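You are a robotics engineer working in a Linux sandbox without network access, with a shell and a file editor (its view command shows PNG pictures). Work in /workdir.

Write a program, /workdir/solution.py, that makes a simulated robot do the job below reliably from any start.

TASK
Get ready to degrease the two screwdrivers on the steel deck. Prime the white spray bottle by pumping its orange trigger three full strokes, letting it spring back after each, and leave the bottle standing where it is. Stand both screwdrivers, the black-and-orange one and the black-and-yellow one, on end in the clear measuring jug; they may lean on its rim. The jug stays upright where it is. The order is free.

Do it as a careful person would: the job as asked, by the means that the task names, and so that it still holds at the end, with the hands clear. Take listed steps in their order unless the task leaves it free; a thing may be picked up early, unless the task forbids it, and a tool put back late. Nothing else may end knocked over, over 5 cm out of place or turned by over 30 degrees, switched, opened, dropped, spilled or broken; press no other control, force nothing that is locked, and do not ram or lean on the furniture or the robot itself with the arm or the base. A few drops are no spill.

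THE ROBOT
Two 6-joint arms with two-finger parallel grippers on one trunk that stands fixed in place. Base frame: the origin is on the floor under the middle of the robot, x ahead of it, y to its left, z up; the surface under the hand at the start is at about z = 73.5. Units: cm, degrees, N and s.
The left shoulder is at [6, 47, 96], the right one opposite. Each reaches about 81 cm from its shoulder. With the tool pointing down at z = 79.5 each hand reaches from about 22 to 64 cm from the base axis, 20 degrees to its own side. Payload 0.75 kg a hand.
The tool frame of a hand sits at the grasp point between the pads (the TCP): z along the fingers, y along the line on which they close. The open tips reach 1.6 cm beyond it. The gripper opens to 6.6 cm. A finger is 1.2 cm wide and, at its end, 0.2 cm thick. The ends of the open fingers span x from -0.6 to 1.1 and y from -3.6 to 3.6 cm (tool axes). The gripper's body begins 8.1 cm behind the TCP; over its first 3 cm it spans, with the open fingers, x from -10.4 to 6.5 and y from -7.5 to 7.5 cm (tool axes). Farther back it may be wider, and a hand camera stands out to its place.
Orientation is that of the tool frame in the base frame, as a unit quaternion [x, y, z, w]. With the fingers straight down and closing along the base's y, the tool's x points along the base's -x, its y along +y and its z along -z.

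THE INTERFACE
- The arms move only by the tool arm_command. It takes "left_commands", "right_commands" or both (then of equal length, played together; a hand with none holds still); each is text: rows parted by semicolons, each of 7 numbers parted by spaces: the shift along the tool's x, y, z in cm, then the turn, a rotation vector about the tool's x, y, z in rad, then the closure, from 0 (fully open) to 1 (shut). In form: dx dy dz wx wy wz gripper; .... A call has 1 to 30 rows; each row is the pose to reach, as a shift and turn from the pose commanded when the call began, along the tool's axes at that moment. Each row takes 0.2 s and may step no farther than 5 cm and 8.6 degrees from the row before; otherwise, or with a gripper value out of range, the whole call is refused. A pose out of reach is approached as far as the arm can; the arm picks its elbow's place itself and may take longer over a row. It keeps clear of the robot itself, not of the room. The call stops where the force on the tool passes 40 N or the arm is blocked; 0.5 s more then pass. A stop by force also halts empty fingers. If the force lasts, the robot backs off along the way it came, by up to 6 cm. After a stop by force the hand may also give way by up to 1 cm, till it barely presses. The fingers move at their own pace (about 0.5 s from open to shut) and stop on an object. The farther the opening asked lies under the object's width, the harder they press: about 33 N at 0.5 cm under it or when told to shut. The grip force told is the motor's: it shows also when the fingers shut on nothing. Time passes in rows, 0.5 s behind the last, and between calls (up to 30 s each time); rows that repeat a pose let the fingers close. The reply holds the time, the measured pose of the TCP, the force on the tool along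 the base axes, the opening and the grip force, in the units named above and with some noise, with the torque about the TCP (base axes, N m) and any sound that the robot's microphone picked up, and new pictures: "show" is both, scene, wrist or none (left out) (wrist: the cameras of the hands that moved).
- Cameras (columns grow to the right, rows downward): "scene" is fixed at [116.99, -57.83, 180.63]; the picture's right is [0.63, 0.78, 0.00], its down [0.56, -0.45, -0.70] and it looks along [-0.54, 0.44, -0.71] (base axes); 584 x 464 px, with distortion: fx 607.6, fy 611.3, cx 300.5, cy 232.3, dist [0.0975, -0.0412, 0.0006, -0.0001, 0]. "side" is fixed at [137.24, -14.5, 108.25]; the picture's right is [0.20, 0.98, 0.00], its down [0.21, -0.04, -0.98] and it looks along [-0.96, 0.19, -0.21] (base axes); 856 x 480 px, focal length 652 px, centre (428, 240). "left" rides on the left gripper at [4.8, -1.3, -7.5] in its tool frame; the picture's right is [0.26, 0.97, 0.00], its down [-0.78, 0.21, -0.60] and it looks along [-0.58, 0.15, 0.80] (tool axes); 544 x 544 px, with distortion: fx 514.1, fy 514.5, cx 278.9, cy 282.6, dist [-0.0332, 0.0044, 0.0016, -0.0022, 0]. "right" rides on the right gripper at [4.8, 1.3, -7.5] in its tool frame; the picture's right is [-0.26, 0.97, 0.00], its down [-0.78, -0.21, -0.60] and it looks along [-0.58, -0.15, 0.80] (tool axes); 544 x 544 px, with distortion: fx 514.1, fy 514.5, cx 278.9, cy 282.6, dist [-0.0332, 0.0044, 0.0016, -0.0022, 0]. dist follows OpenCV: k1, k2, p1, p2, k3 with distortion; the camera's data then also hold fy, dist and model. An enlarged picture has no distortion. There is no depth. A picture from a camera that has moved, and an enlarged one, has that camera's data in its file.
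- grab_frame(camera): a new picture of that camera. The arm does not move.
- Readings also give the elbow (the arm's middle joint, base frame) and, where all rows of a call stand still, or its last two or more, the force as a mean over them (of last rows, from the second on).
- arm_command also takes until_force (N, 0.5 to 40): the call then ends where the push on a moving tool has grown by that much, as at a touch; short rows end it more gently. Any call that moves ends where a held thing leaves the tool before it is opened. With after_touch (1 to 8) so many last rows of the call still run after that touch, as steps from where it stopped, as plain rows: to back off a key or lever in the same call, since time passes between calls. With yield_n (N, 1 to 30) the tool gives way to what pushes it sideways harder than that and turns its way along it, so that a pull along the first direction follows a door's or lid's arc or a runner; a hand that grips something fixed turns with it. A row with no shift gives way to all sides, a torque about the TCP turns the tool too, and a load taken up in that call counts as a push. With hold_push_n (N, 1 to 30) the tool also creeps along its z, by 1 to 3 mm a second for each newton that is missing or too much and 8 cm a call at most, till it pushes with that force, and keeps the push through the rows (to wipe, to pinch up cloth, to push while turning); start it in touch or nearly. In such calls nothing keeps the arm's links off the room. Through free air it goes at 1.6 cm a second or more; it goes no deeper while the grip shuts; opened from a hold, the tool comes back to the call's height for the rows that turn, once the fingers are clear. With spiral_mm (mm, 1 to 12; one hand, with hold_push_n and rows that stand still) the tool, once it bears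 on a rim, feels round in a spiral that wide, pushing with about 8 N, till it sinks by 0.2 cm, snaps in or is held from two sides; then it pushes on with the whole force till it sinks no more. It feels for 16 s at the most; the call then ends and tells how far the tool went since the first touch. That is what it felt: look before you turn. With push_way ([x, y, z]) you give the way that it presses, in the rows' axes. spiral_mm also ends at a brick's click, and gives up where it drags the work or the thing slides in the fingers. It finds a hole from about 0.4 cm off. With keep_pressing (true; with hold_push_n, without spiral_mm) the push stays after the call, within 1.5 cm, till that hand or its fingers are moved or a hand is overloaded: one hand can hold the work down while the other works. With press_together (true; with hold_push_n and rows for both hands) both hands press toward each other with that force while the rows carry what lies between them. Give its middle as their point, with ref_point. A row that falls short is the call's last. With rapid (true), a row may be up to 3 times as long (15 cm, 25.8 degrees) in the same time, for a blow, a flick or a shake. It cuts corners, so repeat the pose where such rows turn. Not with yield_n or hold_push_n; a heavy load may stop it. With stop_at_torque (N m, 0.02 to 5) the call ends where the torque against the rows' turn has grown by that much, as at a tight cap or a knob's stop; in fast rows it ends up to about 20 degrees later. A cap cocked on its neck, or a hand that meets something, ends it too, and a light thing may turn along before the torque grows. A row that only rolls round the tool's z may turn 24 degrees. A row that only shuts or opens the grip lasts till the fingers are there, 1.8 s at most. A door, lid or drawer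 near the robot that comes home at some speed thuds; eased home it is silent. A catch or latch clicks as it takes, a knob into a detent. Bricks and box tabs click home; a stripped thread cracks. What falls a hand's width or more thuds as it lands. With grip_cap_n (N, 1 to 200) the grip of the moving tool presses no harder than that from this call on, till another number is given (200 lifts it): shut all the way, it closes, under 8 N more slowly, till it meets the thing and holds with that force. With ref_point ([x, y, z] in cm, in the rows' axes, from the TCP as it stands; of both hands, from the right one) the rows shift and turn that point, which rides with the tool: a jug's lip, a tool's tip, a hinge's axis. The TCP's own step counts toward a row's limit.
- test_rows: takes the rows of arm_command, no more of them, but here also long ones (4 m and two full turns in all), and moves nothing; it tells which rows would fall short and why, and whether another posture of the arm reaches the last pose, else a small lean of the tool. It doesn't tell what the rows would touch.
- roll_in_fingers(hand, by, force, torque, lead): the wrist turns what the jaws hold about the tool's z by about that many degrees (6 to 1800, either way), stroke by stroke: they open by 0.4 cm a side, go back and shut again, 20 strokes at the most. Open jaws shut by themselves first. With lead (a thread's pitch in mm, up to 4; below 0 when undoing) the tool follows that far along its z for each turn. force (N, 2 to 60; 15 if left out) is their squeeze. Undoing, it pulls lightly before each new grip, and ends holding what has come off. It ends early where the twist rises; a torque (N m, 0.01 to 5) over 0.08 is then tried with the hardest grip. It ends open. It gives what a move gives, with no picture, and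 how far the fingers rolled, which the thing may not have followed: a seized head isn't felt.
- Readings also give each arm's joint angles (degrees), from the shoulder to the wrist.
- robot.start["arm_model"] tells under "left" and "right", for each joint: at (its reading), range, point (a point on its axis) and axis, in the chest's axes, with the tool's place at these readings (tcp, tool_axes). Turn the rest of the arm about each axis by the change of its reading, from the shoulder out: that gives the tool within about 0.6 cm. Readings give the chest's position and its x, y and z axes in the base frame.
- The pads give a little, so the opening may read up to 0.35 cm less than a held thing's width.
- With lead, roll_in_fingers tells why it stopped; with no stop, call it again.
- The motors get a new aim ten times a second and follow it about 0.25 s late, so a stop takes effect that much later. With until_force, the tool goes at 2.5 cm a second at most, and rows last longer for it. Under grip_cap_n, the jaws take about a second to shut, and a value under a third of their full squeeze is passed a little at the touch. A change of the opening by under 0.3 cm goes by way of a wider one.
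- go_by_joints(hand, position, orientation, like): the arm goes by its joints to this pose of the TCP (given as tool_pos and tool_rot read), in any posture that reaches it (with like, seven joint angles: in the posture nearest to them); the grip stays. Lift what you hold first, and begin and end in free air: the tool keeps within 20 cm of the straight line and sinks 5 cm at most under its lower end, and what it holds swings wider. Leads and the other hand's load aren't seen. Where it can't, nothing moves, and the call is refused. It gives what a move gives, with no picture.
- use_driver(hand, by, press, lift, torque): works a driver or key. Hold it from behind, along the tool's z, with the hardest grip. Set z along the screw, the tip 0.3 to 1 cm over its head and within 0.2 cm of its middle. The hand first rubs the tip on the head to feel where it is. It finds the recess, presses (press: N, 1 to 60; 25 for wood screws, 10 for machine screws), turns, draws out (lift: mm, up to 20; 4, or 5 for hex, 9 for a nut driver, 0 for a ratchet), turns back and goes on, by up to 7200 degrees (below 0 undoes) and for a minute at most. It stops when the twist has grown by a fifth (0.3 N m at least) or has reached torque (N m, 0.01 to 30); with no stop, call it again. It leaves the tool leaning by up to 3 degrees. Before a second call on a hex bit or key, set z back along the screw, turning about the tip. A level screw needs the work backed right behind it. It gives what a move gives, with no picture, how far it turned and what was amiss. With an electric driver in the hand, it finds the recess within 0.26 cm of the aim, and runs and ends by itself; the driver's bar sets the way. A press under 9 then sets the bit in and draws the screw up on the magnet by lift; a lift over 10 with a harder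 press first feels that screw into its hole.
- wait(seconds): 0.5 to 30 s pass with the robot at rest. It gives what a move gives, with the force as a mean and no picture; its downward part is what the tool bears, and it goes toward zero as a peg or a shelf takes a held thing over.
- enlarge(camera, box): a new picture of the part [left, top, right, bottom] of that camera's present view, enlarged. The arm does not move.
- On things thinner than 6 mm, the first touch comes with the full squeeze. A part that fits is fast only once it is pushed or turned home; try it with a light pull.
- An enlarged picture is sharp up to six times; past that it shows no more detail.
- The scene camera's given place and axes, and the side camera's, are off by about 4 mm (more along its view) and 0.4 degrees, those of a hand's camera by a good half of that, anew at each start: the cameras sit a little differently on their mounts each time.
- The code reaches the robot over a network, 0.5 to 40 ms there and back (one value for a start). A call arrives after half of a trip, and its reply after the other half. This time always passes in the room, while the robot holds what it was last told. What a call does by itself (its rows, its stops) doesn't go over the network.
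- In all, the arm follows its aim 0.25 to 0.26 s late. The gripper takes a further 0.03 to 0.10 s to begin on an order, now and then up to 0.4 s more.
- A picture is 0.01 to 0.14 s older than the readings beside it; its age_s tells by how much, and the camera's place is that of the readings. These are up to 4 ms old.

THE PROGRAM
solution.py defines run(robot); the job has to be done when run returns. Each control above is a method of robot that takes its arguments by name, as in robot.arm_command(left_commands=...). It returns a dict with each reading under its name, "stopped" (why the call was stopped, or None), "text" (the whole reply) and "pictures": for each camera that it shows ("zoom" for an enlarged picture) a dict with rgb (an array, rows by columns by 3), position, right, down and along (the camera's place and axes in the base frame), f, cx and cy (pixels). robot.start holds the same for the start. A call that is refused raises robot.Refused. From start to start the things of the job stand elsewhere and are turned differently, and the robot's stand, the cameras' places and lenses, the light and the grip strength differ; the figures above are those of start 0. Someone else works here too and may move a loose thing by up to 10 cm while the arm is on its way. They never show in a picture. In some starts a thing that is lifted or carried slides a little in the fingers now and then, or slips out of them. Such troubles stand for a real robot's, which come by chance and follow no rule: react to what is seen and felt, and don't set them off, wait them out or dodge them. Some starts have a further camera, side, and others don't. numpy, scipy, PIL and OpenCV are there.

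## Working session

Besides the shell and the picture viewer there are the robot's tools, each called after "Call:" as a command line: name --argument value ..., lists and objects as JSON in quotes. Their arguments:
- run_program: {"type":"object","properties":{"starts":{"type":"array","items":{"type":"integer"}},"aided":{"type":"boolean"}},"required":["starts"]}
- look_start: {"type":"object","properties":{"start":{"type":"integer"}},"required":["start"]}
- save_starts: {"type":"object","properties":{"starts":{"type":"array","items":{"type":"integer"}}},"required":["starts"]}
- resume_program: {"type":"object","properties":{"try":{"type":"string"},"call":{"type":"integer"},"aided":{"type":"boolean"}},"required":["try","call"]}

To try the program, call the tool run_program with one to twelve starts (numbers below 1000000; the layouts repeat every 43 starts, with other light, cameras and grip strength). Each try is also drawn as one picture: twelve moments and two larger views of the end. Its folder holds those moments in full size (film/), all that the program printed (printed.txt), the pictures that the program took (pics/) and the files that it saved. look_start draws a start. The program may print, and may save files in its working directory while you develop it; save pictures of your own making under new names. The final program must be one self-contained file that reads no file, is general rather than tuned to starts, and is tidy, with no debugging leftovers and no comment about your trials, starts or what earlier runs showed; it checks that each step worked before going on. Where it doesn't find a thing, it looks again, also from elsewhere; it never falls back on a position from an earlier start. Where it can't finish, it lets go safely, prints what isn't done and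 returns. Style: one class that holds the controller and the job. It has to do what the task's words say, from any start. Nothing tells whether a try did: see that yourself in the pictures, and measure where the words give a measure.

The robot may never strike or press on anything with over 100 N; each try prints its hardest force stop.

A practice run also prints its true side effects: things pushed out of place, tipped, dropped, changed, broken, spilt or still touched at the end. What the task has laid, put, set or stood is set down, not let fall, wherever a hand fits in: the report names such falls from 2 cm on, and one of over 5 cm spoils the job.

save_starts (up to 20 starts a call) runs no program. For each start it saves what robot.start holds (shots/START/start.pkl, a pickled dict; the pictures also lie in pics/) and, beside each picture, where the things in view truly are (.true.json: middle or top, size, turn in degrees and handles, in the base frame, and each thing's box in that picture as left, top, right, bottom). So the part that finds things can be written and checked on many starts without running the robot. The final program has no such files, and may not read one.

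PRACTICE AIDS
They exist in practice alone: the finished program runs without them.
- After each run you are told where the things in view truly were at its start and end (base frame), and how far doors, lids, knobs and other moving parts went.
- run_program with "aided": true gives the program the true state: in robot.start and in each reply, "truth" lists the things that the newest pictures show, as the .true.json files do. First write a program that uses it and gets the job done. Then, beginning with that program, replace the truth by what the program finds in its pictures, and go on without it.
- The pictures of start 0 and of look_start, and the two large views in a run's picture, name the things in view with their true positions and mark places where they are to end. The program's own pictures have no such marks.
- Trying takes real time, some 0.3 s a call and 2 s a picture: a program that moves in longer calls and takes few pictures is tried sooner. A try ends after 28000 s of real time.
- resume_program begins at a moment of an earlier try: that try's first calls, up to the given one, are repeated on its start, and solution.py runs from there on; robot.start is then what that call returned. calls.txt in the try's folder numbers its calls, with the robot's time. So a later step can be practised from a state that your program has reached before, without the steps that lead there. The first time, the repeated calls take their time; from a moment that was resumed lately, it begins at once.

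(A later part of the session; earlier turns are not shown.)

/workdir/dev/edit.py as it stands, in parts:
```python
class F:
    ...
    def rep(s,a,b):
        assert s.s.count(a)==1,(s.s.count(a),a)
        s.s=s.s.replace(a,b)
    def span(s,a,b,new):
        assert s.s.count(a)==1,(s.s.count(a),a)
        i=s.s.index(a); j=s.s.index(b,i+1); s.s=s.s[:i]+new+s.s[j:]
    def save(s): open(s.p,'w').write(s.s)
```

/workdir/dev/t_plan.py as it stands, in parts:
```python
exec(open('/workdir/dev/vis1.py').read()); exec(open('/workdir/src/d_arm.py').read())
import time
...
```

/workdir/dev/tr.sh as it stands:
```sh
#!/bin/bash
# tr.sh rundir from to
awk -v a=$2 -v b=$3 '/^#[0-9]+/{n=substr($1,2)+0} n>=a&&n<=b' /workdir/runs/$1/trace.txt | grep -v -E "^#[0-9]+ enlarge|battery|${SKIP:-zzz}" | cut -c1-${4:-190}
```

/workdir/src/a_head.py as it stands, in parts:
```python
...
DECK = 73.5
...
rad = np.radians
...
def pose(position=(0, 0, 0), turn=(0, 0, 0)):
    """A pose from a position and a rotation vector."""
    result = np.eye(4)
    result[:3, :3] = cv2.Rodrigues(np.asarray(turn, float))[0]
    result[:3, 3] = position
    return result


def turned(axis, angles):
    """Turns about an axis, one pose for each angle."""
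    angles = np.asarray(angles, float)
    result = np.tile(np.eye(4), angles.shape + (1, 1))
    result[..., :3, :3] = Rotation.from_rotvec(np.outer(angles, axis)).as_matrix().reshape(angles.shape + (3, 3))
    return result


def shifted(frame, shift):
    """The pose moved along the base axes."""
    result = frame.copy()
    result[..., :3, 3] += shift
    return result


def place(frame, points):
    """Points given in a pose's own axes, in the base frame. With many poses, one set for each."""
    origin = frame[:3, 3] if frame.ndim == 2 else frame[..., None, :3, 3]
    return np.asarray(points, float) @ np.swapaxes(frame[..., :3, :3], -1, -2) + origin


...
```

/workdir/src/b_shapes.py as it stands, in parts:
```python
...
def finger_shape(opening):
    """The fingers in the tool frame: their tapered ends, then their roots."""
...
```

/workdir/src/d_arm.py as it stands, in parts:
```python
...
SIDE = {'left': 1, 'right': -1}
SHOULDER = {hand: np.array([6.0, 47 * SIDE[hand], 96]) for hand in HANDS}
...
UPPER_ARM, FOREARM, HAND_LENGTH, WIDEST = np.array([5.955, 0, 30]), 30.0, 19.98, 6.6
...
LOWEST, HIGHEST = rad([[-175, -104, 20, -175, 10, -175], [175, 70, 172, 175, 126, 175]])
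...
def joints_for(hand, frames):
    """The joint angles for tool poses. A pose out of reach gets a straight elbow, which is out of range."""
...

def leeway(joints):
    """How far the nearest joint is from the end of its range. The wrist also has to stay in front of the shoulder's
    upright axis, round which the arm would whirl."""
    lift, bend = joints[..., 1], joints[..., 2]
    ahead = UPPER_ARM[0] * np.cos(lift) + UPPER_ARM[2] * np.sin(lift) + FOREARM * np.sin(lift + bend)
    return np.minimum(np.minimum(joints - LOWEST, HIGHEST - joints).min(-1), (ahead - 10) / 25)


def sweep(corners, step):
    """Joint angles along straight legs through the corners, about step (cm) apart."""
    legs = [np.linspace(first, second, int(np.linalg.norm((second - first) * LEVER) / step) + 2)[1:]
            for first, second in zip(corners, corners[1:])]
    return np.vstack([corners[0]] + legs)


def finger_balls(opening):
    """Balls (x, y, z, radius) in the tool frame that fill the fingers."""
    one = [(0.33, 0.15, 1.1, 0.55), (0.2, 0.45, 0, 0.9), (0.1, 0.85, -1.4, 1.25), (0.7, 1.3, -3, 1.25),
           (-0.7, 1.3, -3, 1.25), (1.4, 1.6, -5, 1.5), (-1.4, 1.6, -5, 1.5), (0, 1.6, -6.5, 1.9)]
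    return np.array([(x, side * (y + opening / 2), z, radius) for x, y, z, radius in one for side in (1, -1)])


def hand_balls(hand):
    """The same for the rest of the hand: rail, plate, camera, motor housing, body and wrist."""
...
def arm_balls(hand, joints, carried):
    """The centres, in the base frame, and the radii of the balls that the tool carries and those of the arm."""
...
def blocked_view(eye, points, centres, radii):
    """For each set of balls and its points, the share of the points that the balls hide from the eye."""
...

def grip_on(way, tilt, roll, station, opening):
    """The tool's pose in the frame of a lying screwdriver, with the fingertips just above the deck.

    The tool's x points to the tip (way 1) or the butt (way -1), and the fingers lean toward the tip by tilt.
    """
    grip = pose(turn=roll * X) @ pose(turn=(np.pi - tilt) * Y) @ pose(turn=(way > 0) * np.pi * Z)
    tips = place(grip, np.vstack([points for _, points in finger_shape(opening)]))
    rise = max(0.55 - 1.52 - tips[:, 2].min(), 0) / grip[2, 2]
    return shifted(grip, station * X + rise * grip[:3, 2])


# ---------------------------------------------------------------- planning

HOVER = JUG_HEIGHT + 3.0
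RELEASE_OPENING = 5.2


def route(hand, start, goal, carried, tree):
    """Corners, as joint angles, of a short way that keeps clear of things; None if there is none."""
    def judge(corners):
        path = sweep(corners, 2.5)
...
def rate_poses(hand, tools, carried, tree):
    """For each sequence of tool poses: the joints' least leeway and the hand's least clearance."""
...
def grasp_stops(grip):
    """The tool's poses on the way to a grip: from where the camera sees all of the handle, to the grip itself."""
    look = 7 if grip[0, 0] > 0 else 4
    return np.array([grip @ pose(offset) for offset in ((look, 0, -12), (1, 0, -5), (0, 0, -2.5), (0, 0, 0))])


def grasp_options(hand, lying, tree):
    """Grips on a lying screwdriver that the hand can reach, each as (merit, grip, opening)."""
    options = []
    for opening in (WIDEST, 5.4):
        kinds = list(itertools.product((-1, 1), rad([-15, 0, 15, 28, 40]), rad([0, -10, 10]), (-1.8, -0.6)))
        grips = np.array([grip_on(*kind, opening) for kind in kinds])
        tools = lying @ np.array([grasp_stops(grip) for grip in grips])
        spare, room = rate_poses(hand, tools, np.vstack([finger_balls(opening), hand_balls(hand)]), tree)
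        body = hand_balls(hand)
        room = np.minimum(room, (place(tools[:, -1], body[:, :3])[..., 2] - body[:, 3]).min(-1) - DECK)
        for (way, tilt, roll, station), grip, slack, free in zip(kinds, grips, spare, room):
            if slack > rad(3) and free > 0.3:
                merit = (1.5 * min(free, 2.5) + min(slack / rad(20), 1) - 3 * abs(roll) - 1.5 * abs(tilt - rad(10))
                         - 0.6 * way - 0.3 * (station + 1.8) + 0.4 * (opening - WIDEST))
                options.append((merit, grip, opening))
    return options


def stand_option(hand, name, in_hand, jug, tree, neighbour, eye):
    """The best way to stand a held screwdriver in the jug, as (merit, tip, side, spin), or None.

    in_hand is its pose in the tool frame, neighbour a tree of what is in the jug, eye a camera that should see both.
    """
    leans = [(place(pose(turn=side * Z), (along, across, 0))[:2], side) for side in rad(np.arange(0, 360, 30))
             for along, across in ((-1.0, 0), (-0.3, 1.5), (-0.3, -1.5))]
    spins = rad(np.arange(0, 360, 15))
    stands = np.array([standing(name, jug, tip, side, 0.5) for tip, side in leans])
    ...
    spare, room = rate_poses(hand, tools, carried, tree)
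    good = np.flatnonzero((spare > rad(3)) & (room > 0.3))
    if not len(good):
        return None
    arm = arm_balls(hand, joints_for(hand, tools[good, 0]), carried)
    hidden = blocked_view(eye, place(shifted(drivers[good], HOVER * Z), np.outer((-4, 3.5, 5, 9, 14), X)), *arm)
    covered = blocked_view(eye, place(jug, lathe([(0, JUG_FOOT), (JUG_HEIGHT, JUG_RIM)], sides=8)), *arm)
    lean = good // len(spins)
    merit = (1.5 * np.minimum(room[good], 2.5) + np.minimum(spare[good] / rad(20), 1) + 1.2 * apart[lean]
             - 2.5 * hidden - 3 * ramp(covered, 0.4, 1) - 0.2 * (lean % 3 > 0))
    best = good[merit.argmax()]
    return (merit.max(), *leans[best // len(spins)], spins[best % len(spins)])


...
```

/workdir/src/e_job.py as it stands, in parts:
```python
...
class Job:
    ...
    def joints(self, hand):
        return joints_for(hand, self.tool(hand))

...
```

```bash
cd /workdir && sed -n 351,700p src/e_job.py
```

```text
            options += [(min(free, 3) + min(slack / rad(20), 1) - 2 * pitch, hand, grip)
                        for (_, pitch), grip, slack, free in zip(kinds, grips, spare, room)
                        if slack > rad(3) and free > 0.5]
        if not options:
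            raise RuntimeError('no hand can reach the trigger')
        return max(options, key=lambda option: option[0])[1:]

    def see_head(self, hand, bottle):
        """The bottle's pose, shifted to where the hand's camera sees its head."""
        return shifted(bottle, place(self.follow_thing(hand, 'bottle', bottle), PUMP_POINT) - place(bottle, PUMP_POINT))

    def reach_trigger(self, hand, grip):
        """Leads the open fingers round the trigger by the hand's camera, and gives the bottle's pose as seen."""
        bottle = self.approach(hand, 'bottle', np.array([grip @ pose(offset) for offset in PUMP_APPROACH]))
        self.glide(hand, bottle @ grip @ pose(PUMP_APPROACH[1]), pace=1.0, within=0.6)
        bottle = self.follow_thing(hand, 'bottle', bottle)
        self.way_out[hand].insert(0, self.tool(hand))
        for offset in PUMP_APPROACH[2:-1]:
            self.glide(hand, bottle @ grip @ pose(offset), pace=1.0, within=(0.25, 0.12, 0.4))
            bottle = self.see_head(hand, bottle)
        self.glide(hand, bottle @ grip @ pose(PUMP_APPROACH[-1]), pace=0.5, within=(0.4, 0.25, 0.4))
        return self.centre_on_trigger(hand, bottle, grip)

    def centre_on_trigger(self, hand, bottle, grip):
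        """Sets the open fingers so that neither touches the bottle, which may have crept and lean on one."""
        for _ in range(8):
            self.way_out[hand] = self.way_from_trigger(bottle, grip)
            bottle = self.see_head(hand, bottle)
            off = place(inverse(bottle), self.tool(hand)[:3, 3]) - PUMP_POINT
            if np.all(np.abs(off) < (0.17, 0.45, 0.25)):
                break
            self.glide(hand, bottle @ grip, pace=0.5, within=(0.22, 0.13, 0.4))
        return bottle

    def squeeze(self, hand, bottle, grip, closures):
        """Works the fingers while the hand shifts and rolls, so that one stays on the collar and the other
        follows the trigger's arc."""
        shares = np.clip((np.array(closures) - 0.1) / 0.22, 0, 1)
        tools = np.array([bottle @ pose(COLLAR_BACK, -rad(2.5) * share * Y) @ pose(0.75 * share * X - COLLAR_BACK)
                          @ grip for share in shares])
        if self.follow(hand, joints_for(hand, tools), closures, may_stop=True):
            self.follow(hand, joints_for(hand, tools[-3:]), closures[-3:], may_stop=True)
            self.set_opening(hand, WIDEST * (1 - closures[-1]))

    def stroke_is_full(self, hand, bottle):
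        """The pump clicks at the end of its stroke. Failing that, the jaws' width and the picture have to agree."""
        if 'click' in self.heard:
            return True
        if not 3.9 < self.opening(hand) < 5.0:
            return False
        view = self.hand_view(hand)
        full, short = (track(view, 'bottle', bottle, 0.8, rad(2), bottle_shape(pull))['score']
                       for pull in (STROKE, 0.7 * STROKE))
        return full > max(short, LIKELY)

    @staticmethod
    def way_from_trigger(bottle, grip):
        """Poses that lower the fingers to the thin neck, under the trigger, and draw them off."""
        below = bottle @ pose((0.5, 0, -1.7)) @ grip
        return [bottle @ pose(-1.4 * Z) @ grip, below, below @ pose(-3 * Z), below @ pose(-7 * Z),
                bottle @ grip @ pose(PUMP_APPROACH[0])]

    def leave_trigger(self, hand, bottle, grip):
        """Draws the fingers off, and goes back if the bottle is seen to come along."""
        for _ in range(3):
            way = self.way_from_trigger(bottle, grip)
            self.glide(hand, *way[:2], pace=0.4, within=(0.25, 0.4, 1))
            self.way_out[hand] = way[3:]
            self.glide(hand, way[2], pace=0.6)
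            if gap(self.see_head(hand, bottle), bottle)[0] < 1.2:
                break
            self.glide(hand, way[1], pace=0.6, within=0.6)
            bottle = self.see_head(hand, bottle)
        self.park(hand)

    def prime(self):
        self.locate('bottle')
        hand, grip = self.plan_pumping()
        bottle = self.reach_trigger(hand, grip)
        steps = np.arange(0.07, 0.4, 0.06)
        while self.strokes < 3:
            self.heard = ''
            self.squeeze(hand, bottle, grip, [*steps, 1, 1])
            full = self.stroke_is_full(hand, bottle)
            self.strokes += full
            self.squeeze(hand, bottle, grip, [*steps[::-1], 0, 0])
            bottle = self.centre_on_trigger(hand, bottle, grip)
            if not full:
                raise RuntimeError('the trigger did not go all the way')
        self.leave_trigger(hand, bottle, grip)

    # ------------------------------------------------------------ the screwdrivers

    def plan_standing(self, hand, name, in_hand):
        others = [place(self.things[other], SKINS[other]) for other in self.in_jug]
        return stand_option(hand, name, in_hand, self.things['jug'], self.obstacles(hand, name),
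                            cKDTree(np.vstack(others)) if others else None, self.scene['pose'][:3, 3])

    def plan_grasp(self, name, lying):
        """The best (merit, hand, grip, opening) for both picking and standing a screwdriver, or None.

        A grip that cannot stand it has a merit under zero. It serves to lay it in a better place.
        """
        options = [(merit, hand, grip, opening) for hand in HANDS
                   for merit, grip, opening in grasp_options(hand, lying, self.obstacles(hand, name))]
        kinds, plans = set(), []
        for merit, hand, grip, opening in sorted(options, key=lambda option: -option[0]):
            kind = hand, round(grip[0, 2], 1), grip[0, 0] > 0, round(grip[0, 3])
            if kind not in kinds and sum(plan[0] > 0 for plan in plans) < 10:
                kinds.add(kind)
                stand = self.plan_standing(hand, name, inverse(grip))
                plans.append((merit + (stand[0] + 20 if stand else -20), hand, grip, opening))
        return max(plans, key=lambda plan: plan[0], default=None)

    def pick_up(self, name):
        """Grips a screwdriver's handle by the hand's camera and lifts it. Gives the hand."""
        plan = self.plan_grasp(name, self.things[name])
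        if plan is None:
            raise RuntimeError(f'no hand can reach the {name}')
        _, hand, grip, opening = plan
        stops = grasp_stops(grip)
        lying = self.approach(hand, name, stops, opening)
        self.glide(hand, lying @ stops[1], within=0.6)
        lying = self.follow_thing(hand, name, lying)
        self.way_out[hand].insert(0, self.tool(hand))
        if opening < WIDEST:
            self.set_opening(hand, opening)
        self.glide(hand, *(lying @ stops[2:]), pace=0.8, within=0.3)
        self.set_opening(hand, 0)
        self.forget(name)
        miss = (inverse(self.tool(hand)) @ lying)[:3, 3] - inverse(grip)[:3, 3]
        self.held[hand] = name, shifted(inverse(grip), miss * (1, 0, 1))
        self.check_grip(hand)
        self.lifted.add(name)
        del self.things[name]
        self.way_out[hand] = [shifted(self.tool(hand), 8 * Z)]
        self.back_out(hand)
        return hand

    def check_grip(self, hand):
        if not 2.0 < self.opening(hand) < 3.9:
            name, self.held[hand] = self.held[hand][0], None
            raise RuntimeError(f'the {name} is not in the fingers')

    def see_load(self, hand):
        """Checks that the screwdriver is still held, and sees how it lies in the fingers. Gives the view."""
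        self.check_grip(hand)
        name, in_hand = self.held[hand]
        view, tool = self.hand_view(hand), self.tool(hand)

        def near(guess):
            return match(view, name, lambda numbers: tool @ pose(numbers[:3], numbers[3:]) @ guess,
                         [0.8, 0.15, 0.4, rad(1.5), rad(6), rad(1.5)], 1.0)

        seen = near(in_hand)
        if seen['score'] < SURE:
            slides = [pose(turn=swing * Y) @ in_hand @ pose(along * X) for swing in rad([-30, -15, 0, 15, 30])
                      for along in (-1.5, 0, 1.5)]
            seen = max([seen] + [near(guess) for guess in slides], key=lambda found: found['score'])
        if seen['score'] > LIKELY:
            self.held[hand] = name, inverse(tool) @ seen['pose']
        mask(view, SHAPES[name], tool @ self.held[hand][1])
        return view

    def see_error(self, hand, error):
        """What takes poses near the jug into this arm's own terms, given a guess at it; None if no camera sees the
        jug. The hand's camera sees the rim under the screwdriver, and the scene camera sees both from the side."""
        view, jug = self.see_load(hand), self.things['jug']
        name, in_hand = self.held[hand]
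        for inside in self.in_jug:
            mask(view, SHAPES[inside], error @ self.things[inside])
        rim = sight_rim(view, error @ jug, rad(1.5))
        by_hand = rim['pose'] @ inverse(jug) if rim and rim['score'] > SURE else None
        view = 'jug' in self.anchors and self.scene_view(jug[:3, 3] + 19 * Z, 22)
        seen = view and sight_rim(view, jug, 0)
        if not seen:
            return by_hand
        if seen['score'] < LIKELY or moved('jug', jug, seen['pose'], 1.5):
            self.forget('jug')
            raise RuntimeError('the jug is not where it was')
        error, driver = error if by_hand is None else by_hand, self.tool(hand) @ in_hand
        fingers = [(None, place(inverse(in_hand), points)) for _, points in finger_shape(self.opening(hand))]
        shifts = np.mgrid[-5:5.1:0.5, -5:5.1:0.5, :1].T.reshape(-1, 3)
        seen = seek(view, name, [shifted(inverse(error) @ driver, shift) for shift in shifts], SHAPES[name] + fingers)
        return driver @ inverse(seen['pose']) if seen['score'] > LIKELY else error

    def touch_down(self, hand, goal):
        """Lowers the tool in short steps, from a little above this pose, till what it holds bears on something."""
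        self.glide(hand, shifted(goal, Z), pace=0.8, within=0.5)
        for up in (0.3, -0.4, -1.1):
            height = self.tool(hand)[2, 3]
            self.follow(hand, self.line(hand, [shifted(goal, up * Z)], 0.4))
            if height - self.tool(hand)[2, 3] < 0.3 and self.tool(hand)[2, 3] - goal[2, 3] > up + 0.4:
                break
        self.follow(hand, [self.joints(hand)])

    def let_go(self, hand, way_out):
        """Opens the fingers, draws them off and finds where the screwdriver has come to rest."""
        name, in_hand = self.held[hand]
        self.things[name] = self.tool(hand) @ in_hand
        self.set_opening(hand, RELEASE_OPENING)
        self.held[hand], self.way_out[hand] = None, way_out
        self.park(hand)
        self.locate(name)

    def lay_down(self, hand):
        """Lays the held screwdriver on the deck, in a free place from which it can be taken to the jug."""
        self.back_out(hand)
        self.see_load(hand)
        name, in_hand = self.held[hand]
        spots = lay_options(hand, name, in_hand, self.obstacles(hand))
        if not len(spots):
            raise RuntimeError(f'there is no place to lay the {name} down')
        spot = max(spots[:60:5], key=lambda lying: (self.plan_grasp(name, lying) or [-np.inf])[0])
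        goal = spot @ inverse(in_hand)
        self.travel(hand, shifted(goal, 8 * Z))
        self.way_out[hand] = [self.tool(hand)]
        self.touch_down(hand, goal)
        self.let_go(hand, [self.tool(hand) @ pose(-7 * Z)])

    def carry_over_jug(self, hand):
        """Brings the held screwdriver above the jug. Gives the pose in which it is to stand, or None if the hand
        cannot stand it as it holds it."""
        name = self.held[hand][0]
        self.back_out(hand)
        self.see_load(hand)
        self.locate('jug')
        for _ in range(4):
            before, in_hand = dict(self.things), self.held[hand][1]
            option = self.plan_standing(hand, name, in_hand)
            if option is None:
                return None
            _, tip, side, spin = option
            upright, leaning = (standing(name, self.things['jug'], tip, side, short) @ turned(X, spin)
                                for short in (1.5, 0.5))
            self.travel(hand, shifted(upright, HOVER * Z) @ inverse(in_hand))
            self.see_load(hand)
            self.survey()
            slide, swing = gap(in_hand, self.held[hand][1])
            near = [other for other, frame in self.things.items() if gap(frame, self.things['jug'])[0] < 25]
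            if slide < 1 and swing < rad(10) and not any(
                    other not in before or moved(other, before[other], self.things[other], 2) for other in near):
                return upright, leaning
        raise RuntimeError(f'the {name} could not be brought over the jug')

    def lower_into_jug(self, hand, upright, leaning):
        """Lowers the screwdriver through the jug's mouth, leans it toward the rim and sets it on the floor."""
        error = np.eye(4)
        for _ in range(5):
            error = self.see_error(hand, error)
            if error is None:
                self.forget('jug')
                raise RuntimeError('the jug is not to be seen under the screwdriver')
            above = error @ shifted(upright, HOVER * Z) @ inverse(self.held[hand][1])
            if gap(self.tool(hand), above)[0] < 1:
                break
            self.glide(hand, above, within=0.5)
        self.way_out[hand] = [self.tool(hand)]
        self.glide(hand, error @ shifted(upright, 6 * Z) @ inverse(self.held[hand][1]), within=0.5)
        seen = self.see_error(hand, error)
        if seen is not None:
            if gap(seen @ upright, error @ upright)[0] > 2.5:
                raise RuntimeError('the jug is not where it was')
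            error = seen
        self.touch_down(hand, error @ leaning @ inverse(self.held[hand][1]))
        self.let_go(hand, [shifted(self.tool(hand) @ pose(-7 * Z), 2.8 * Z)])

    def stand(self, name):
        hand = next((hand for hand in HANDS if self.held[hand]), None)
        if hand is None:
            self.locate(name, 'jug')
            if name in self.in_jug:
                return
            hand = self.pick_up(name)
        if self.held[hand][0] == name and (poses := self.carry_over_jug(hand)):
            self.lower_into_jug(hand, *poses)
        else:
            self.lay_down(hand)

    # ------------------------------------------------------------ the whole

    def attempt(self, step, *arguments):
        """Runs a step, and tells whether it ran through. Says what stopped it."""
        try:
            step(*arguments)
            return True
        except (RuntimeError, self.robot.Refused) as trouble:
            print(f'Trouble: {trouble}.')
            return False

    def recover(self, hand):
        """Frees a hand after trouble. It keeps a screwdriver that it still holds."""
        if self.held[hand]:
            self.attempt(self.check_grip, hand)
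        if not self.held[hand] and self.closure[hand] > 0:
            self.set_opening(hand, self.opening(hand) + 2.2)
        self.back_out(hand)
        if not self.held[hand]:
            self.park(hand)

    def work(self, done, step, *arguments):
        """Repeats a step till it is done, a few times at most. It ends with both hands empty and parked."""
        for _ in range(4):
            if not done() and not self.attempt(step, *arguments):
                for hand in HANDS:
                    self.attempt(self.recover, hand)
        for hand in HANDS * 2:
            if not self.attempt(self.lay_down if self.held[hand] else self.park, hand):
                self.attempt(self.recover, hand)

    def check_all(self):
        """Looks afresh at the bottle, the jug and the screwdrivers in it."""
        for name in ('bottle', 'jug', *self.in_jug):
            self.forget(name)
        self.locate('bottle', 'jug', *DRIVERS)

    def run(self):
        self.attempt(self.draw_back)
        self.attempt(self.search, SHAPES)
        for _ in range(3):
            self.work(lambda: self.strokes == 3, self.prime)
            for name in DRIVERS:
                self.work(lambda: name in self.in_jug, self.stand, name)
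            self.attempt(self.check_all)
            if self.strokes == 3 and self.in_jug == set(DRIVERS):
                break
        for hand in HANDS:
            self.attempt(self.park, hand)
        undone = [f'the bottle has had {self.strokes} of its 3 strokes'] * (self.strokes < 3)
        undone += [f'the {name} is not seen standing in the jug' for name in DRIVERS if name not in self.in_jug]
        undone += [f'the {name} is not seen upright' for name in ('bottle', 'jug') if name in self.missing]
        print('Not done: ' + '; '.join(undone) + '.' if undone else 'Done.')


def run(robot):
    Job(robot).run()
```

```bash
cd /workdir && cat dev/tail.py build.sh dev/t_mc.py dev/t_park.py dev/edit.py; ls dev runs | head -150
```

```text
# ================================================================ practice harness
import pickle, traceback, time
np.set_printoptions(precision=2, suppress=True, linewidth=200)
LOG = []
TRACE = open('trace.txt', 'w')
_print = print
def say(*a): _print(*a, file=TRACE, flush=True)
def print(*a): _print(*a); say(*a)
def _strip(reply):
    r = {k: v for k, v in reply.items() if k != 'pictures'}
    r['pictures'] = {c: dict({k: v for k, v in p.items() if k != 'rgb'}, png=cv2.imencode('.png', np.asarray(p['rgb'])[..., ::-1])[1].tobytes())
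                     for c, p in (reply.get('pictures') or {}).items()}
    return r
DEPTH = [0]
def _wrap_fn(name, thing_of):
    inner = globals()[name]
    def outer(view, *a, **k):
        DEPTH[0] += 1
        try: r = inner(view, *a, **k)
        finally: DEPTH[0] -= 1
        if DEPTH[0] == 0:
            thing = thing_of(a)
            LOG.append((name, thing, r and {k: v for k, v in r.items()}, view['pose'], ()))
            if r and (name != 'sight' or r['score'] > 0.4):
                say('   ', name, thing, 'score %.2f shown %.2f' % (r['score'], r['shown']), r['pose'][:3, 3], 'yaw %.0f' % np.degrees(heading(r['pose'][:3, 0])), r['numbers'][:3], np.degrees(r['numbers'][3:]) if name != 'sight' else '')
        return r
    globals()[name] = outer
for _n in ('sight', 'track', 'seek', 'sight_standing', 'match'): _wrap_fn(_n, lambda a: a[0])
_wrap_fn('sight_rim', lambda a: 'jug')
class Dev(Job):
    n = 0
    told = {}
    def call(self, control, **arguments):
        reply = super().call(control, **arguments)
        self.n += 1
        LOG.append(('call', control, arguments, _strip(reply), self.n))
        if control != 'arm_command': say('#%d' % self.n, control, arguments.get('camera'))
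        if reply.get('stopped'): print('#%d STOP' % self.n, reply['stopped'][:110])
        for t in reply.get('truth') or []:
            if control != 'arm_command' and 'battery' not in t['name']:
                line = (t['name'], t.get('centre'), t.get('yaw'), t.get('tilt'), t.get('foot_top_z'), t.get('handles'), t.get('now'))
                if self.told.get(t['name']) != line: say('      truth', *[x for x in line if x is not None])
                self.told[t['name']] = line
        if reply.get('heard'): say('HEARD', reply['heard'])
        return reply
    def follow(self, hand, path, closures=None, learn=False, **options):
        try:
            return super().follow(hand, path, closures, learn, **options)
        finally:
            goal = links(hand, path[-1])[2]; tool = self.tool(hand)
            say('#%d t%.0f' % (self.n, self.reading['time_s']), hand[0], len(path), tool[:3, 3], 'miss', tool[:3, 3] - goal[:3, 3], 'o', self.opening(hand), self.reading[hand + '_gripper_force'], 'F', self.reading[hand + '_wrist_force'])
    def see_load(self, hand):
        before = self.held[hand][1]; r = super().see_load(hand); d = inverse(before) @ self.held[hand][1]
        say('    load', self.held[hand][1][:3, 3], 'change', d[:3, 3], np.degrees(turn_of(d)))
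        if np.linalg.norm(d[:3, 3]) > 0.7 or np.linalg.norm(turn_of(d)[1:]) > 0.15: print('#%d slid' % self.n, d[:3, 3].round(1), np.degrees(turn_of(d)).round())
        return r
    def see_error(self, hand, error):
        e = super().see_error(hand, error)
        if e is not None:
            d = inverse(e) @ self.tool(hand) @ self.held[hand][1]
            say('    error', e[:3, :3] @ self.things['jug'][:3, 3] + e[:3, 3] - self.things['jug'][:3, 3], 'handle-jug', d[:3, 3] - self.things['jug'][:3, 3])
            LOG.append(('error', self.held[hand][0], dict(rel=d[:3, 3] - self.things['jug'][:3, 3], axis=d[:3, 0]), None, ()))
        return e
    def pick_up(self, name):
        m, h, g, o = self.plan_grasp(name, self.things[name]) or (0, '-', np.eye(4), 0)
        print('#%d pick' % self.n, name[:6], h, 'm %.1f way %d tilt %d roll %d g %.1f o %.1f' % (m, np.sign(g[0,0]), np.degrees(np.arcsin(g[0,2])), np.degrees(np.arcsin(g[1,2])), g[0,3], o))
        return super().pick_up(name)
    def touch_down(self, hand, goal):
        super().touch_down(hand, goal)
        say('    touched at', self.tool(hand)[2, 3] - goal[2, 3])
        if self.robot.start.get('truth'): self.scene_view()
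    def attempt(self, step, *arguments):
        say('STEP', step.__name__, [a for a in arguments if isinstance(a, str)])
        ok = super().attempt(step, *arguments)
        if not ok: print('  (at #%d in %s)' % (self.n, step.__name__))
        return ok
    def search(self, names):
        n = self.n; super().search(names)
        if any(e[0] == 'call' and e[4] > n and e[2].get('camera') in HANDS for e in LOG): print('#%d searched' % self.n, [x[:6] for x in names], 'missing', self.missing)
def run(robot):
    job = Dev(robot)
    LOG.append(('call', 'start', {}, _strip(robot.start), 0))
    try:
        MAIN(job)
    except Exception:
        print(traceback.format_exc())
    finally:
        say('mounts', {h: np.array(m).round(2).tolist() for h, m in job.mounts.items()})
        say('leads', {h: np.degrees(m) for h, m in job.trim.items()})
        pickle.dump(LOG, open('log.pkl', 'wb'))
def MAIN(job):
    job.run()
#!/bin/bash
# usage: build.sh [extra dev files...]
cd /workdir
python - "$@" <<'P'
import sys,glob
parts=[open(f).read().strip('\n') for f in sorted(glob.glob('src/*.py'))+sys.argv[1:]]
open('solution.py','w').write('\n\n\n'.join(parts)+'\n')
P
python -c "import ast;ast.parse(open('/workdir/solution.py').read())" && wc -l solution.py
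exec(open('/workdir/dev/logs.py').read())
if len(sys.argv)>2: exec(open(sys.argv[2]).read())
import time
def tree(T,skip=()):
    return cKDTree(np.vstack([place(F,SKINS[n]) for n,F in T.items() if n not in skip]+[place(T['jug'],JUG_TRIM)]))
rng=np.random.default_rng(1); bad=[]; tot=0; t0=time.time(); ms=[]
for s in range(33):
    if s==6: continue
    d,T=load_start(s)
    for name in DRIVERS:
        tr=tree(T,[name]); k=0; F0=T[name]; tries=0
        while k<int(sys.argv[1]) and tries<300:
            tries+=1
            a=rng.uniform(0,2*np.pi); r=rng.uniform(4,10)
            F=resting(name,F0[0,3]+r*np.cos(a),F0[1,3]+r*np.sin(a),heading(F0[:3,0])+rad(rng.uniform(-8,8)))
            pts=place(F,SKINS[name]); mid=place(F,5*X)
            if tr.query(pts)[0].min()<1.5 or not (31<mid[0]<68) or F[0,3]<29: continue
            k+=1; tot+=1
            o=[m for h in HANDS for m,g,op in grasp_options(h,F,tr)]
            ms.append(max(o,default=-99))
            if not o: bad.append((s,name[0],F[:2,3].round(1).tolist(),round(np.degrees(heading(F[:3,0]))),round(tr.query(pts)[0].min(),1)))
print(len(bad),'of',tot,'%.2f s each'%((time.time()-t0)/tot),np.percentile(ms,[2,5,10,50]))
for b in bad[:40]: print(b)
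exec(open('/workdir/dev/logs.py').read())
grid=np.mgrid[34:67:4,-52:26:4,DECK:DECK+15:14].reshape(3,-1).T
cands={h:[pose(SHOULDER[h]*(1,1,0),rad(a)*SIDE[h]*Z)@pose((21,0,106),np.pi*Y) for a in (0,30,60,90)] for h in HANDS}
for s in range(33):
    if s==6: continue
    d=pickle.load(open('/workdir/shots/%d/start.pkl'%s,'rb')); eye=np.array(d['pictures']['scene']['position'])
    out=[]
    for h in HANDS:
        car=np.vstack([finger_balls(6.6),hand_balls(h)])
        out.append([int(100*blocked_view(eye,grid,*arm_balls(h,joints_for(h,c),car))) for c in cands[h]])
    print(s,eye.round(),out,'side' in d['pictures'],np.round(d['left_tool_pos']),np.round(d['right_tool_pos']))
class F:
    def __init__(s,p): s.p='/workdir/src/'+p; s.s=open(s.p).read()
    def rep(s,a,b):
        assert s.s.count(a)==1,(s.s.count(a),a)
        s.s=s.s.replace(a,b)
    def span(s,a,b,new):
        assert s.s.count(a)==1,(s.s.count(a),a)
        i=s.s.index(a); j=s.s.index(b,i+1); s.s=s.s[:i]+new+s.s[j:]
    def save(s): open(s.p,'w').write(s.s)
dev:
bundle.py
edit.py
fit_finger.py
fit_models.py
j.py
j2.py
logs.py
rect.py
sheet.py
show.py
show_bad.py
show_find.py
t_err.py
t_find.py
t_grip.py
t_hover.py
t_jug.py
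t_jug2.py
t_mc.py
t_park.py
t_plan.py
t_short.py
t_short2.py
t_stand.py
tail.py
tail_x.py
tr.sh
vis0.py
vis1.py
xbase.py

runs:
003_start12
004_start12
005_start12
006_start12
007_start12
008_start12
009_start12
010_start12
011_start0
011_start16
011_start2
011_start5
012_start1
012_start10
012_start11
012_start13
012_start14
012_start15
012_start3
012_start4
012_start5
012_start7
012_start8
012_start9
013_start0
014_start12
014_start17
014_start18
014_start19
014_start20
014_start21
014_start22
014_start23
014_start24
014_start25
014_start3
014_start9
```

```bash
cd /workdir && cp -r src bak/src_run014 && cat > /tmp/e1.py <<'P'
exec(open('/workdir/dev/edit.py').read())
f=F('d_arm.py')
f.span('def leeway(joints):','def sweep(','''def leeway(joints):
    """How far the nearest joint is from the end of its range. The arm also needs some reach to spare, and its wrist
    has to stay in front of the shoulder's upright axis, round which it would whirl."""
    lift, bend = joints[..., 1], joints[..., 2]
    out, up = UPPER_ARM[0] + FOREARM * np.sin(bend), UPPER_ARM[2] + FOREARM * np.cos(bend)
    return np.minimum.reduce([np.minimum(joints - LOWEST, HIGHEST - joints).min(-1), (60.4 - np.hypot(out, up)) / 10,
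                              (out * np.cos(lift) + up * np.sin(lift) - 10) / 25])


''')
f.span('def grip_on(','# ------','''def grip_on(way, tilt, roll, station, opening):
    """The tool's pose in the frame of a lying screwdriver, with the fingertips just above the deck.

    The tool's x points to the tip (way 1) or the butt (way -1), and the fingers lean toward the tip by tilt.
    """
    grip = pose(turn=roll * X) @ pose(turn=(np.pi - tilt) * Y) @ pose(turn=(way > 0) * np.pi * Z)
    tips = place(grip, np.vstack([points for _, points in finger_shape(opening)]))
    rise = max((0.25 if roll else 0.55) - 1.52 - tips[:, 2].min(), 0) / grip[2, 2]
    return shifted(grip, station * X + rise * grip[:3, 2])


def parking_pose(hand, eye):
    """A pose beside the deck, swung outward as far as it takes to leave the deck in view from the eye."""
    poses = pose(SHOULDER[hand]) @ turned(Z, SIDE[hand] * rad([0, 30, 60])) @ pose((21, 0, 10), np.pi * Y)
    deck = np.mgrid[34:67:4, -52:26:4, DECK:DECK + 15:14].reshape(3, -1).T
    hidden = blocked_view(eye, deck, *arm_balls(hand, joints_for(hand, poses), hand_balls(hand)))
    return poses[np.argmin(hidden + 0.03 * np.arange(len(poses)))]


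''')
f.span('def grasp_options(','def stand_option(','''def grasp_options(hand, lying, tree, grips):
    """Those of the grips on a lying screwdriver that the hand can reach, each as (merit, grip, opening)."""
    options, body = [], hand_balls(hand)
    for opening, (merits, stops) in grips.items():
        tools = lying @ stops
        spare, room = rate_poses(hand, tools, np.vstack([finger_balls(opening), body]), tree)
        room = np.minimum(room, (place(tools[:, -1], body[:, :3])[..., 2] - body[:, 3]).min(-1) - DECK)
        merits = merits + 1.5 * np.minimum(room, 2.5) + 2 * np.minimum(spare / rad(20), 1)
        options += [(merits[k], stops[k, -1], opening) for k in np.flatnonzero((spare > rad(3)) & (room > 0.3))]
    return options


''')
f.rep('''def grasp_options(hand, lying''','''def grip_family(openings, tilts, rolls, stations):
    """For each opening, the merits and the stops of all these grips, with the hand turned either way."""
    kinds = list(itertools.product((-1, 1), rad(tilts), rad(rolls), stations))
    merits = np.array([-6 * abs(roll) - 1.5 * abs(tilt - rad(10)) - 4 * max(abs(tilt) - rad(28), 0) - 0.6 * way
                       - 0.3 * abs(station + 1.8) for way, tilt, roll, station in kinds])
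    return {opening: (merits + 0.4 * (opening - WIDEST),
                      np.array([grasp_stops(grip_on(*kind, opening)) for kind in kinds])) for opening in openings}


USUAL_GRIPS = grip_family((WIDEST, 5.4), (-15, 0, 15, 28, 40), (0, -10, 10), (-1.8, -0.6))
AWKWARD_GRIPS = grip_family((5.4, 4.6), (-45, -30, -15, 0, 15, 28, 40), (0, -10, 10, -18, 18), (-2.8, -1.8, -0.6, 1))


def grasp_options(hand, lying''')
f.rep('''np.minimum(spare[good] / rad(20), 1) + 1.2 * apart[lean]''','''2.5 * np.minimum(spare[good] / rad(20), 1) + 1.2 * apart[lean]''')
f.save()
P
python3 /tmp/e1.py && ./build.sh && cat dev/logs.py && sed -i 's/o=\[m for h in HANDS for m,g,op in grasp_options(h,F,tr)\]/o=[m for h in HANDS for m,g,op in grasp_options(h,F,tr,USUAL_GRIPS)]\n            if not o:\n                oo=[(m,h,g,op) for h in HANDS for m,g,op in grasp_options(h,F,tr,AWKWARD_GRIPS)]; o=[x[0] for x in oo]\n                if oo: m,h,g,op=max(oo,key=lambda x:x[0]); print("awk",s,name[0],h,len(oo),"m %.1f way %d tilt %d roll %d g %.1f %.1f o %.1f" % (m, np.sign(g[0,0]), np.degrees(np.arcsin(g[0,2])), np.degrees(np.arcsin(g[1,2])), g[0,3],g[2,3], op))/' dev/t_mc.py && time python3 dev/t_mc.py 8
```

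```text
1466 solution.py
import sys,pickle,glob,json,os
for f in sorted(glob.glob('/workdir/src/*.py')): exec(open(f).read())
np.set_printoptions(precision=2,suppress=True,linewidth=200)
sys.path.insert(0,'/workdir/dev')
from sheet import sheet
exec(open('/workdir/dev/vis0.py').read().split('from sheet import sheet')[1])
exec(open('/workdir/dev/vis1.py').read().split('\n',1)[1])
def load_run(n):
    d='/workdir/runs/'+n; L=pickle.load(open(d+'/log.pkl','rb')); calls={}; state={}
    for e in L:
        if e[0]=='call':
            r=e[3]
            for p in r['pictures'].values(): p['rgb']=cv2.imdecode(np.frombuffer(p['png'],np.uint8),1)[...,::-1]
            state={**state,**r}; calls[e[4]]=dict(state,control=e[1],args=e[2],pictures=r['pictures'],fits=[],own=r)
            last=e[4]
        else: calls[last]['fits'].append(e)
    greys={c:deck_colour(camera_of(p)) for c,p in calls[0]['pictures'].items()}
    return calls,greys
def view_of(calls,greys,n,mount=None):
    c=calls[n]; cam=c['args']['camera']
    if cam in HANDS and c['control']=='grab_frame':
        F=[f[3] for f in c['fits'] if f[3] is not None]
        if F and mount is None: mount=-tool_of(c,cam)[:3,:3].T@(F[0][:3,3]-np.array(c['pictures'][cam]['position']))
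        return hand_view(c,cam,greys[cam],mount)
    return classify(camera_of(list(c['pictures'].values())[0]),greys[cam])
awk 3 o right 68 m 2.5 way -1 tilt -29 roll 0 g 1.3 0.5 o 5.4
awk 3 o right 29 m 1.4 way -1 tilt -29 roll 8 g 1.4 0.7 o 5.4
awk 3 o right 4 m -1.7 way -1 tilt -29 roll 8 g 1.4 0.7 o 5.4
awk 11 y right 98 m 2.1 way -1 tilt -29 roll -15 g 0.0 1.0 o 5.4
awk 12 o right 73 m 0.9 way -1 tilt 15 roll 17 g -2.1 1.2 o 4.6
awk 12 o right 52 m 0.6 way -1 tilt 15 roll 17 g -2.1 1.2 o 4.6
awk 14 y right 56 m 0.8 way -1 tilt -15 roll 17 g 1.3 1.0 o 4.6
awk 15 y left 27 m -0.1 way -1 tilt -29 roll 0 g 1.3 0.5 o 5.4
awk 18 y right 81 m 3.0 way -1 tilt -29 roll 0 g 1.3 0.5 o 5.4
awk 19 o right 75 m 2.1 way -1 tilt -29 roll 8 g -1.4 0.7 o 5.4
awk 23 o right 86 m 0.9 way -1 tilt 15 roll -17 g -3.1 1.2 o 4.6
awk 24 y left 14 m 0.3 way -1 tilt -29 roll 15 g 1.6 1.0 o 5.4
awk 24 y left 4 m -0.5 way 1 tilt 0 roll 18 g -1.8 1.1 o 5.4
awk 24 y left 2 m -1.9 way -1 tilt -29 roll 15 g 1.6 1.0 o 5.4
awk 24 y left 2 m -2.9 way 1 tilt -45 roll 12 g 2.3 1.2 o 5.4
awk 28 o right 68 m 0.9 way -1 tilt -15 roll -17 g 1.3 1.1 o 5.4
3 of 512 0.04 s each [-0.05  1.39  2.94  5.73]
(3, 'o', [64.1, -16.8], -128, np.float64(2.1))
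(15, 'y', [49.3, -2.3], 106, np.float64(1.5))
(24, 'y', [56.1, 6.6], -171, np.float64(4.6))
real	0m19.511s
user	0m19.526s
sys	0m0.104s
```

```bash
cd /workdir && cat dev/t_hover.py dev/t_jug2.py; cat dev/show.py; python3 dev/show.py 2 544 014_start24:110 && dev/tr.sh 014_start24 100 118 200
```

```text
exec(open('/workdir/dev/logs.py').read())
for d in sorted(glob.glob('/workdir/runs/%s*'%sys.argv[1])):
    r=d.split('/')[-1]; C,G=load_run(r); jug=None
    for n in sorted(C):
        c=C[n]
        if c['control']!='enlarge': continue
        fj=[f for f in c['fits'] if f[0]=='sight' and f[1]=='jug']
        hover=C[n-1]['control']=='grab_frame' and any(f[0]=='sight_rim' for f in C[n-1]['fits'])
        if not hover:
            if fj and fj[0][2] and fj[0][2]['score']>0.6 and (jug is None or gap(jug,fj[0][2]['pose'])[0]>0.8): jug=fj[0][2]['pose']
            continue
        v=view_of(C,G,n); s=sight_rim(v,jug,0)
        old=fj[0][2] if fj and fj[0][2] else None
        fmt=lambda s,j=jug: 'none' if not s else '%.2f/%.2f d%.1f'%(s['score'],s['shown'],gap(j,s['pose'])[0])
        wrong=[(shifted(jug,sh),sight_rim(v,shifted(jug,sh),0)) for sh in (4*X,-4*Y,7*Y,-8*X)]
        bad=[fmt(s,j) for j,s in wrong if s and s['score']>0.45 and gap(j,s['pose'])[0]<1.5]
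        hv=view_of(C,G,n-1); fr=[f for f in C[n-1]['fits'] if f[0]=='sight_rim'][0][2]
        print(r[3:],n,'old',fmt(old),'new',fmt(s),'| hand old',fmt(fr),'FALSE' if bad else '',*bad,flush=True)
exec(open('/workdir/dev/logs.py').read())
rows=[]
for d in sorted(glob.glob('/workdir/runs/%s*'%sys.argv[1])):
    r=d.split('/')[-1]; C,G=load_run(r); true=None; k=0
    for n in sorted(C):
        c=C[n]
        for t in c['own'].get('truth') or []:
            if t['name']=='measuring jug': true=np.array(t['centre'][:2])-1.45*np.array([np.cos(rad(t['yaw'])),np.sin(rad(t['yaw']))])
        if c['control']!='grab_frame' or true is None: continue
        cam=c['args']['camera']
        if cam=='scene':
            k+=1
            if k%2: continue
        elif not any(f[0]=='sight' for f in c['fits']): continue
        v=view_of(C,G,n); a=sight(v,'jug'); b=sight(uncovered(v),'jug')
        f=lambda s:(s['score'],s['shown'],np.linalg.norm(s['state'][:2]-true)) if s else (0,0,99)
        rows.append((r,n,cam,*f(a),*f(b)))
pickle.dump(rows,open('/tmp/jug2.pkl','wb'))
for kind in ('scene','hand'):
    R=[x for x in rows if (x[2]=='scene')==(kind=='scene')]; A=np.array([x[3:] for x in R])
    print(kind,len(R))
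    for th in (0.55,0.68):
        for o,nm in ((0,'old'),(3,'new')):
            for sh in (0.8,0.6,0.4):
                ok=(A[:,o]>th)&(A[:,o+1]>sh); lim=1.5 if kind=='scene' else 5
                print('  ',th,nm,sh,'true',(ok&(A[:,o+2]<lim)).sum(),'false',(ok&(A[:,o+2]>=lim)).sum())
    for x in R:
        if x[6]>0.55 and x[8]>(1.5 if kind=='scene' else 5): print(x[:3],np.array(x[3:]))
exec(open('/workdir/dev/logs.py').read())
ims=[];lab=[];cache={}
for a in sys.argv[3:]:
    r,ns=a.split(':')
    C,G=load_run(r)
    for n in map(int,ns.split(',')):
        while not C[n]['pictures']: n+=1
        v=view_of(C,G,n); F=[f for f in C[n]['fits'] if f[0]!='error' and f[2] and f[2]['score']>0.25]
        ims.append(overlay(v,[(f[1],f[2]['pose']) for f in F])); lab.append(r[3:]+' #%d '%n+' '.join('%s %.2f'%(f[1][:3],f[2]['score']) for f in F))
sheet(ims,'/workdir/v/s1.png',int(sys.argv[1]),int(sys.argv[2]),lab)
#100 t138 r 16 [ 44.77  -8.16 108.77] miss [-0.05 -0.04 -0.03] o 3.04 32.7 F [-3.6, 1.8, -8.6]
STEP stand ['orange screwdriver']
#101 grab_frame right
      truth cross screwdriver [44.7, -7.3, 99.1] -31.0 79 [88.7, 109.6] [[43.4, -6.5, 104.6]]
    match orange screwdriver score 0.76 shown 1.00 [ 44.78  -7.58 106.6 ] yaw -2 [ 0.04  0.01 -0.02] [ 0.03  0.11 -0.33]
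    load [-2.1   0.24  0.74] change [-0.04  0.03  0.02] [-0.03  0.06  0.35]
#102 t144 r 22 [ 26.99 -45.15 105.5 ] miss [-0.01 -0.15 -0.5 ] o 3.01 33.5 F [12.2, 1.2, 6.5]
#103 grab_frame scene
      truth cross screwdriver [35.1, -44.7, 104.9] 9.0 3 [103.1, 106.7] [[29.5, -45.6, 104.8]]
    sight bottle score 0.83 shown 1.00 [50.54 20.48 73.5 ] yaw 86 [ 0.54  0.23 -0.07] 
    sight bottle score 0.90 shown 1.00 [50.36 20.59 73.5 ] yaw 86 [ 0.32  0.19 -0.01] 
    sight tape measure score 0.84 shown 1.00 [ 40.48 -36.57  73.5 ] yaw 91 [ 0.64 -1.16  0.27] 
#107 t148 l 14 [ 26.84  11.82 105.79] miss [-0.16 -0.18 -0.21] o 6.57 0.1 F [-5.9, 12.8, -7.4]
#108 grab_frame left
      truth cross screwdriver [35.0, -44.7, 104.8] 10.0 3 [103.1, 106.5] [[29.5, -45.7, 104.7]]
    sight bottle score 0.87 shown 0.97 [50.68 18.18 72.48] yaw 87 [ 2.89  1.18 -0.57] 
    sight yellow screwdriver score 0.90 shown 1.00 [47.06  8.27 75.28] yaw -172 [-0.98  0.22  0.03] 
#109 t153 l 17 [ 47.04  35.58 106.31] miss [ 0.04 -0.42  0.31] o 6.57 0.1 F [-13.6, 3.2, -5.6]
#110 grab_frame left
      truth cross screwdriver [35.0, -44.7, 104.7] 10.0 2 [103.1, 106.4] [[29.4, -45.7, 104.7]]
    sight bottle score 0.82 shown 1.00 [51.3  19.49 73.64] yaw 84 [ 0.84 -0.45 -0.1 ] 
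    sight yellow screwdriver score 0.57 shown 1.00 [47.95  8.02 74.86] yaw -175 [0.19 0.78 0.17] 
#111 t158 l 16 [ 27.02  37.6  105.86] miss [ 0.02 -0.4  -0.14] o 6.57 0.1 F [10.7, -3.3, 7.7]
#112 grab_frame left
      truth cross screwdriver [35.0, -44.7, 104.7] 10.0 2 [103.1, 106.3] [[29.4, -45.7, 104.6]]
#112 searched ['jug'] missing {'jug', 'orange screwdriver'}
Trouble: the jug was not found.
  (at #112 in stand)
STEP recover ['left']
#113 t160 l 6 [ 27.06  44.64 105.95] miss [ 0.06 -0.36 -0.05] o 6.57 0.1 F [11.6, -2.9, 5.3]
STEP recover ['right']
STEP check_grip ['right']
STEP stand ['orange screwdriver']
#114 grab_frame right
      truth cross screwdriver [35.0, -44.7, 104.7] 10.0 3 [103.0, 106.3] [[29.4, -45.7, 104.6]]
    match orange screwdriver score 0.80 shown 1.00 [ 29.17 -45.02 104.63] yaw 6 [-0.25 -0.05 -0.05] [0.1  0.46 0.76]
    load [-2.35  0.16  0.72] change [ 0.23 -0.11  0.02] [-0.    0.59 -0.67]
#115 grab_frame scene
    sight bottle score 0.80 shown 1.00 [50.53 20.51 73.5 ] yaw 86 [ 0.53  0.26 -0.07] 
    sight bottle score 0.86 shown 1.00 [50.35 20.59 73.5 ] yaw 86 [ 0.32  0.16 -0.01] 
    sight tape measure score 0.84 shown 1.00 [ 40.48 -36.57  73.5 ] yaw 91 [ 0.65 -1.17  0.27] 
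```

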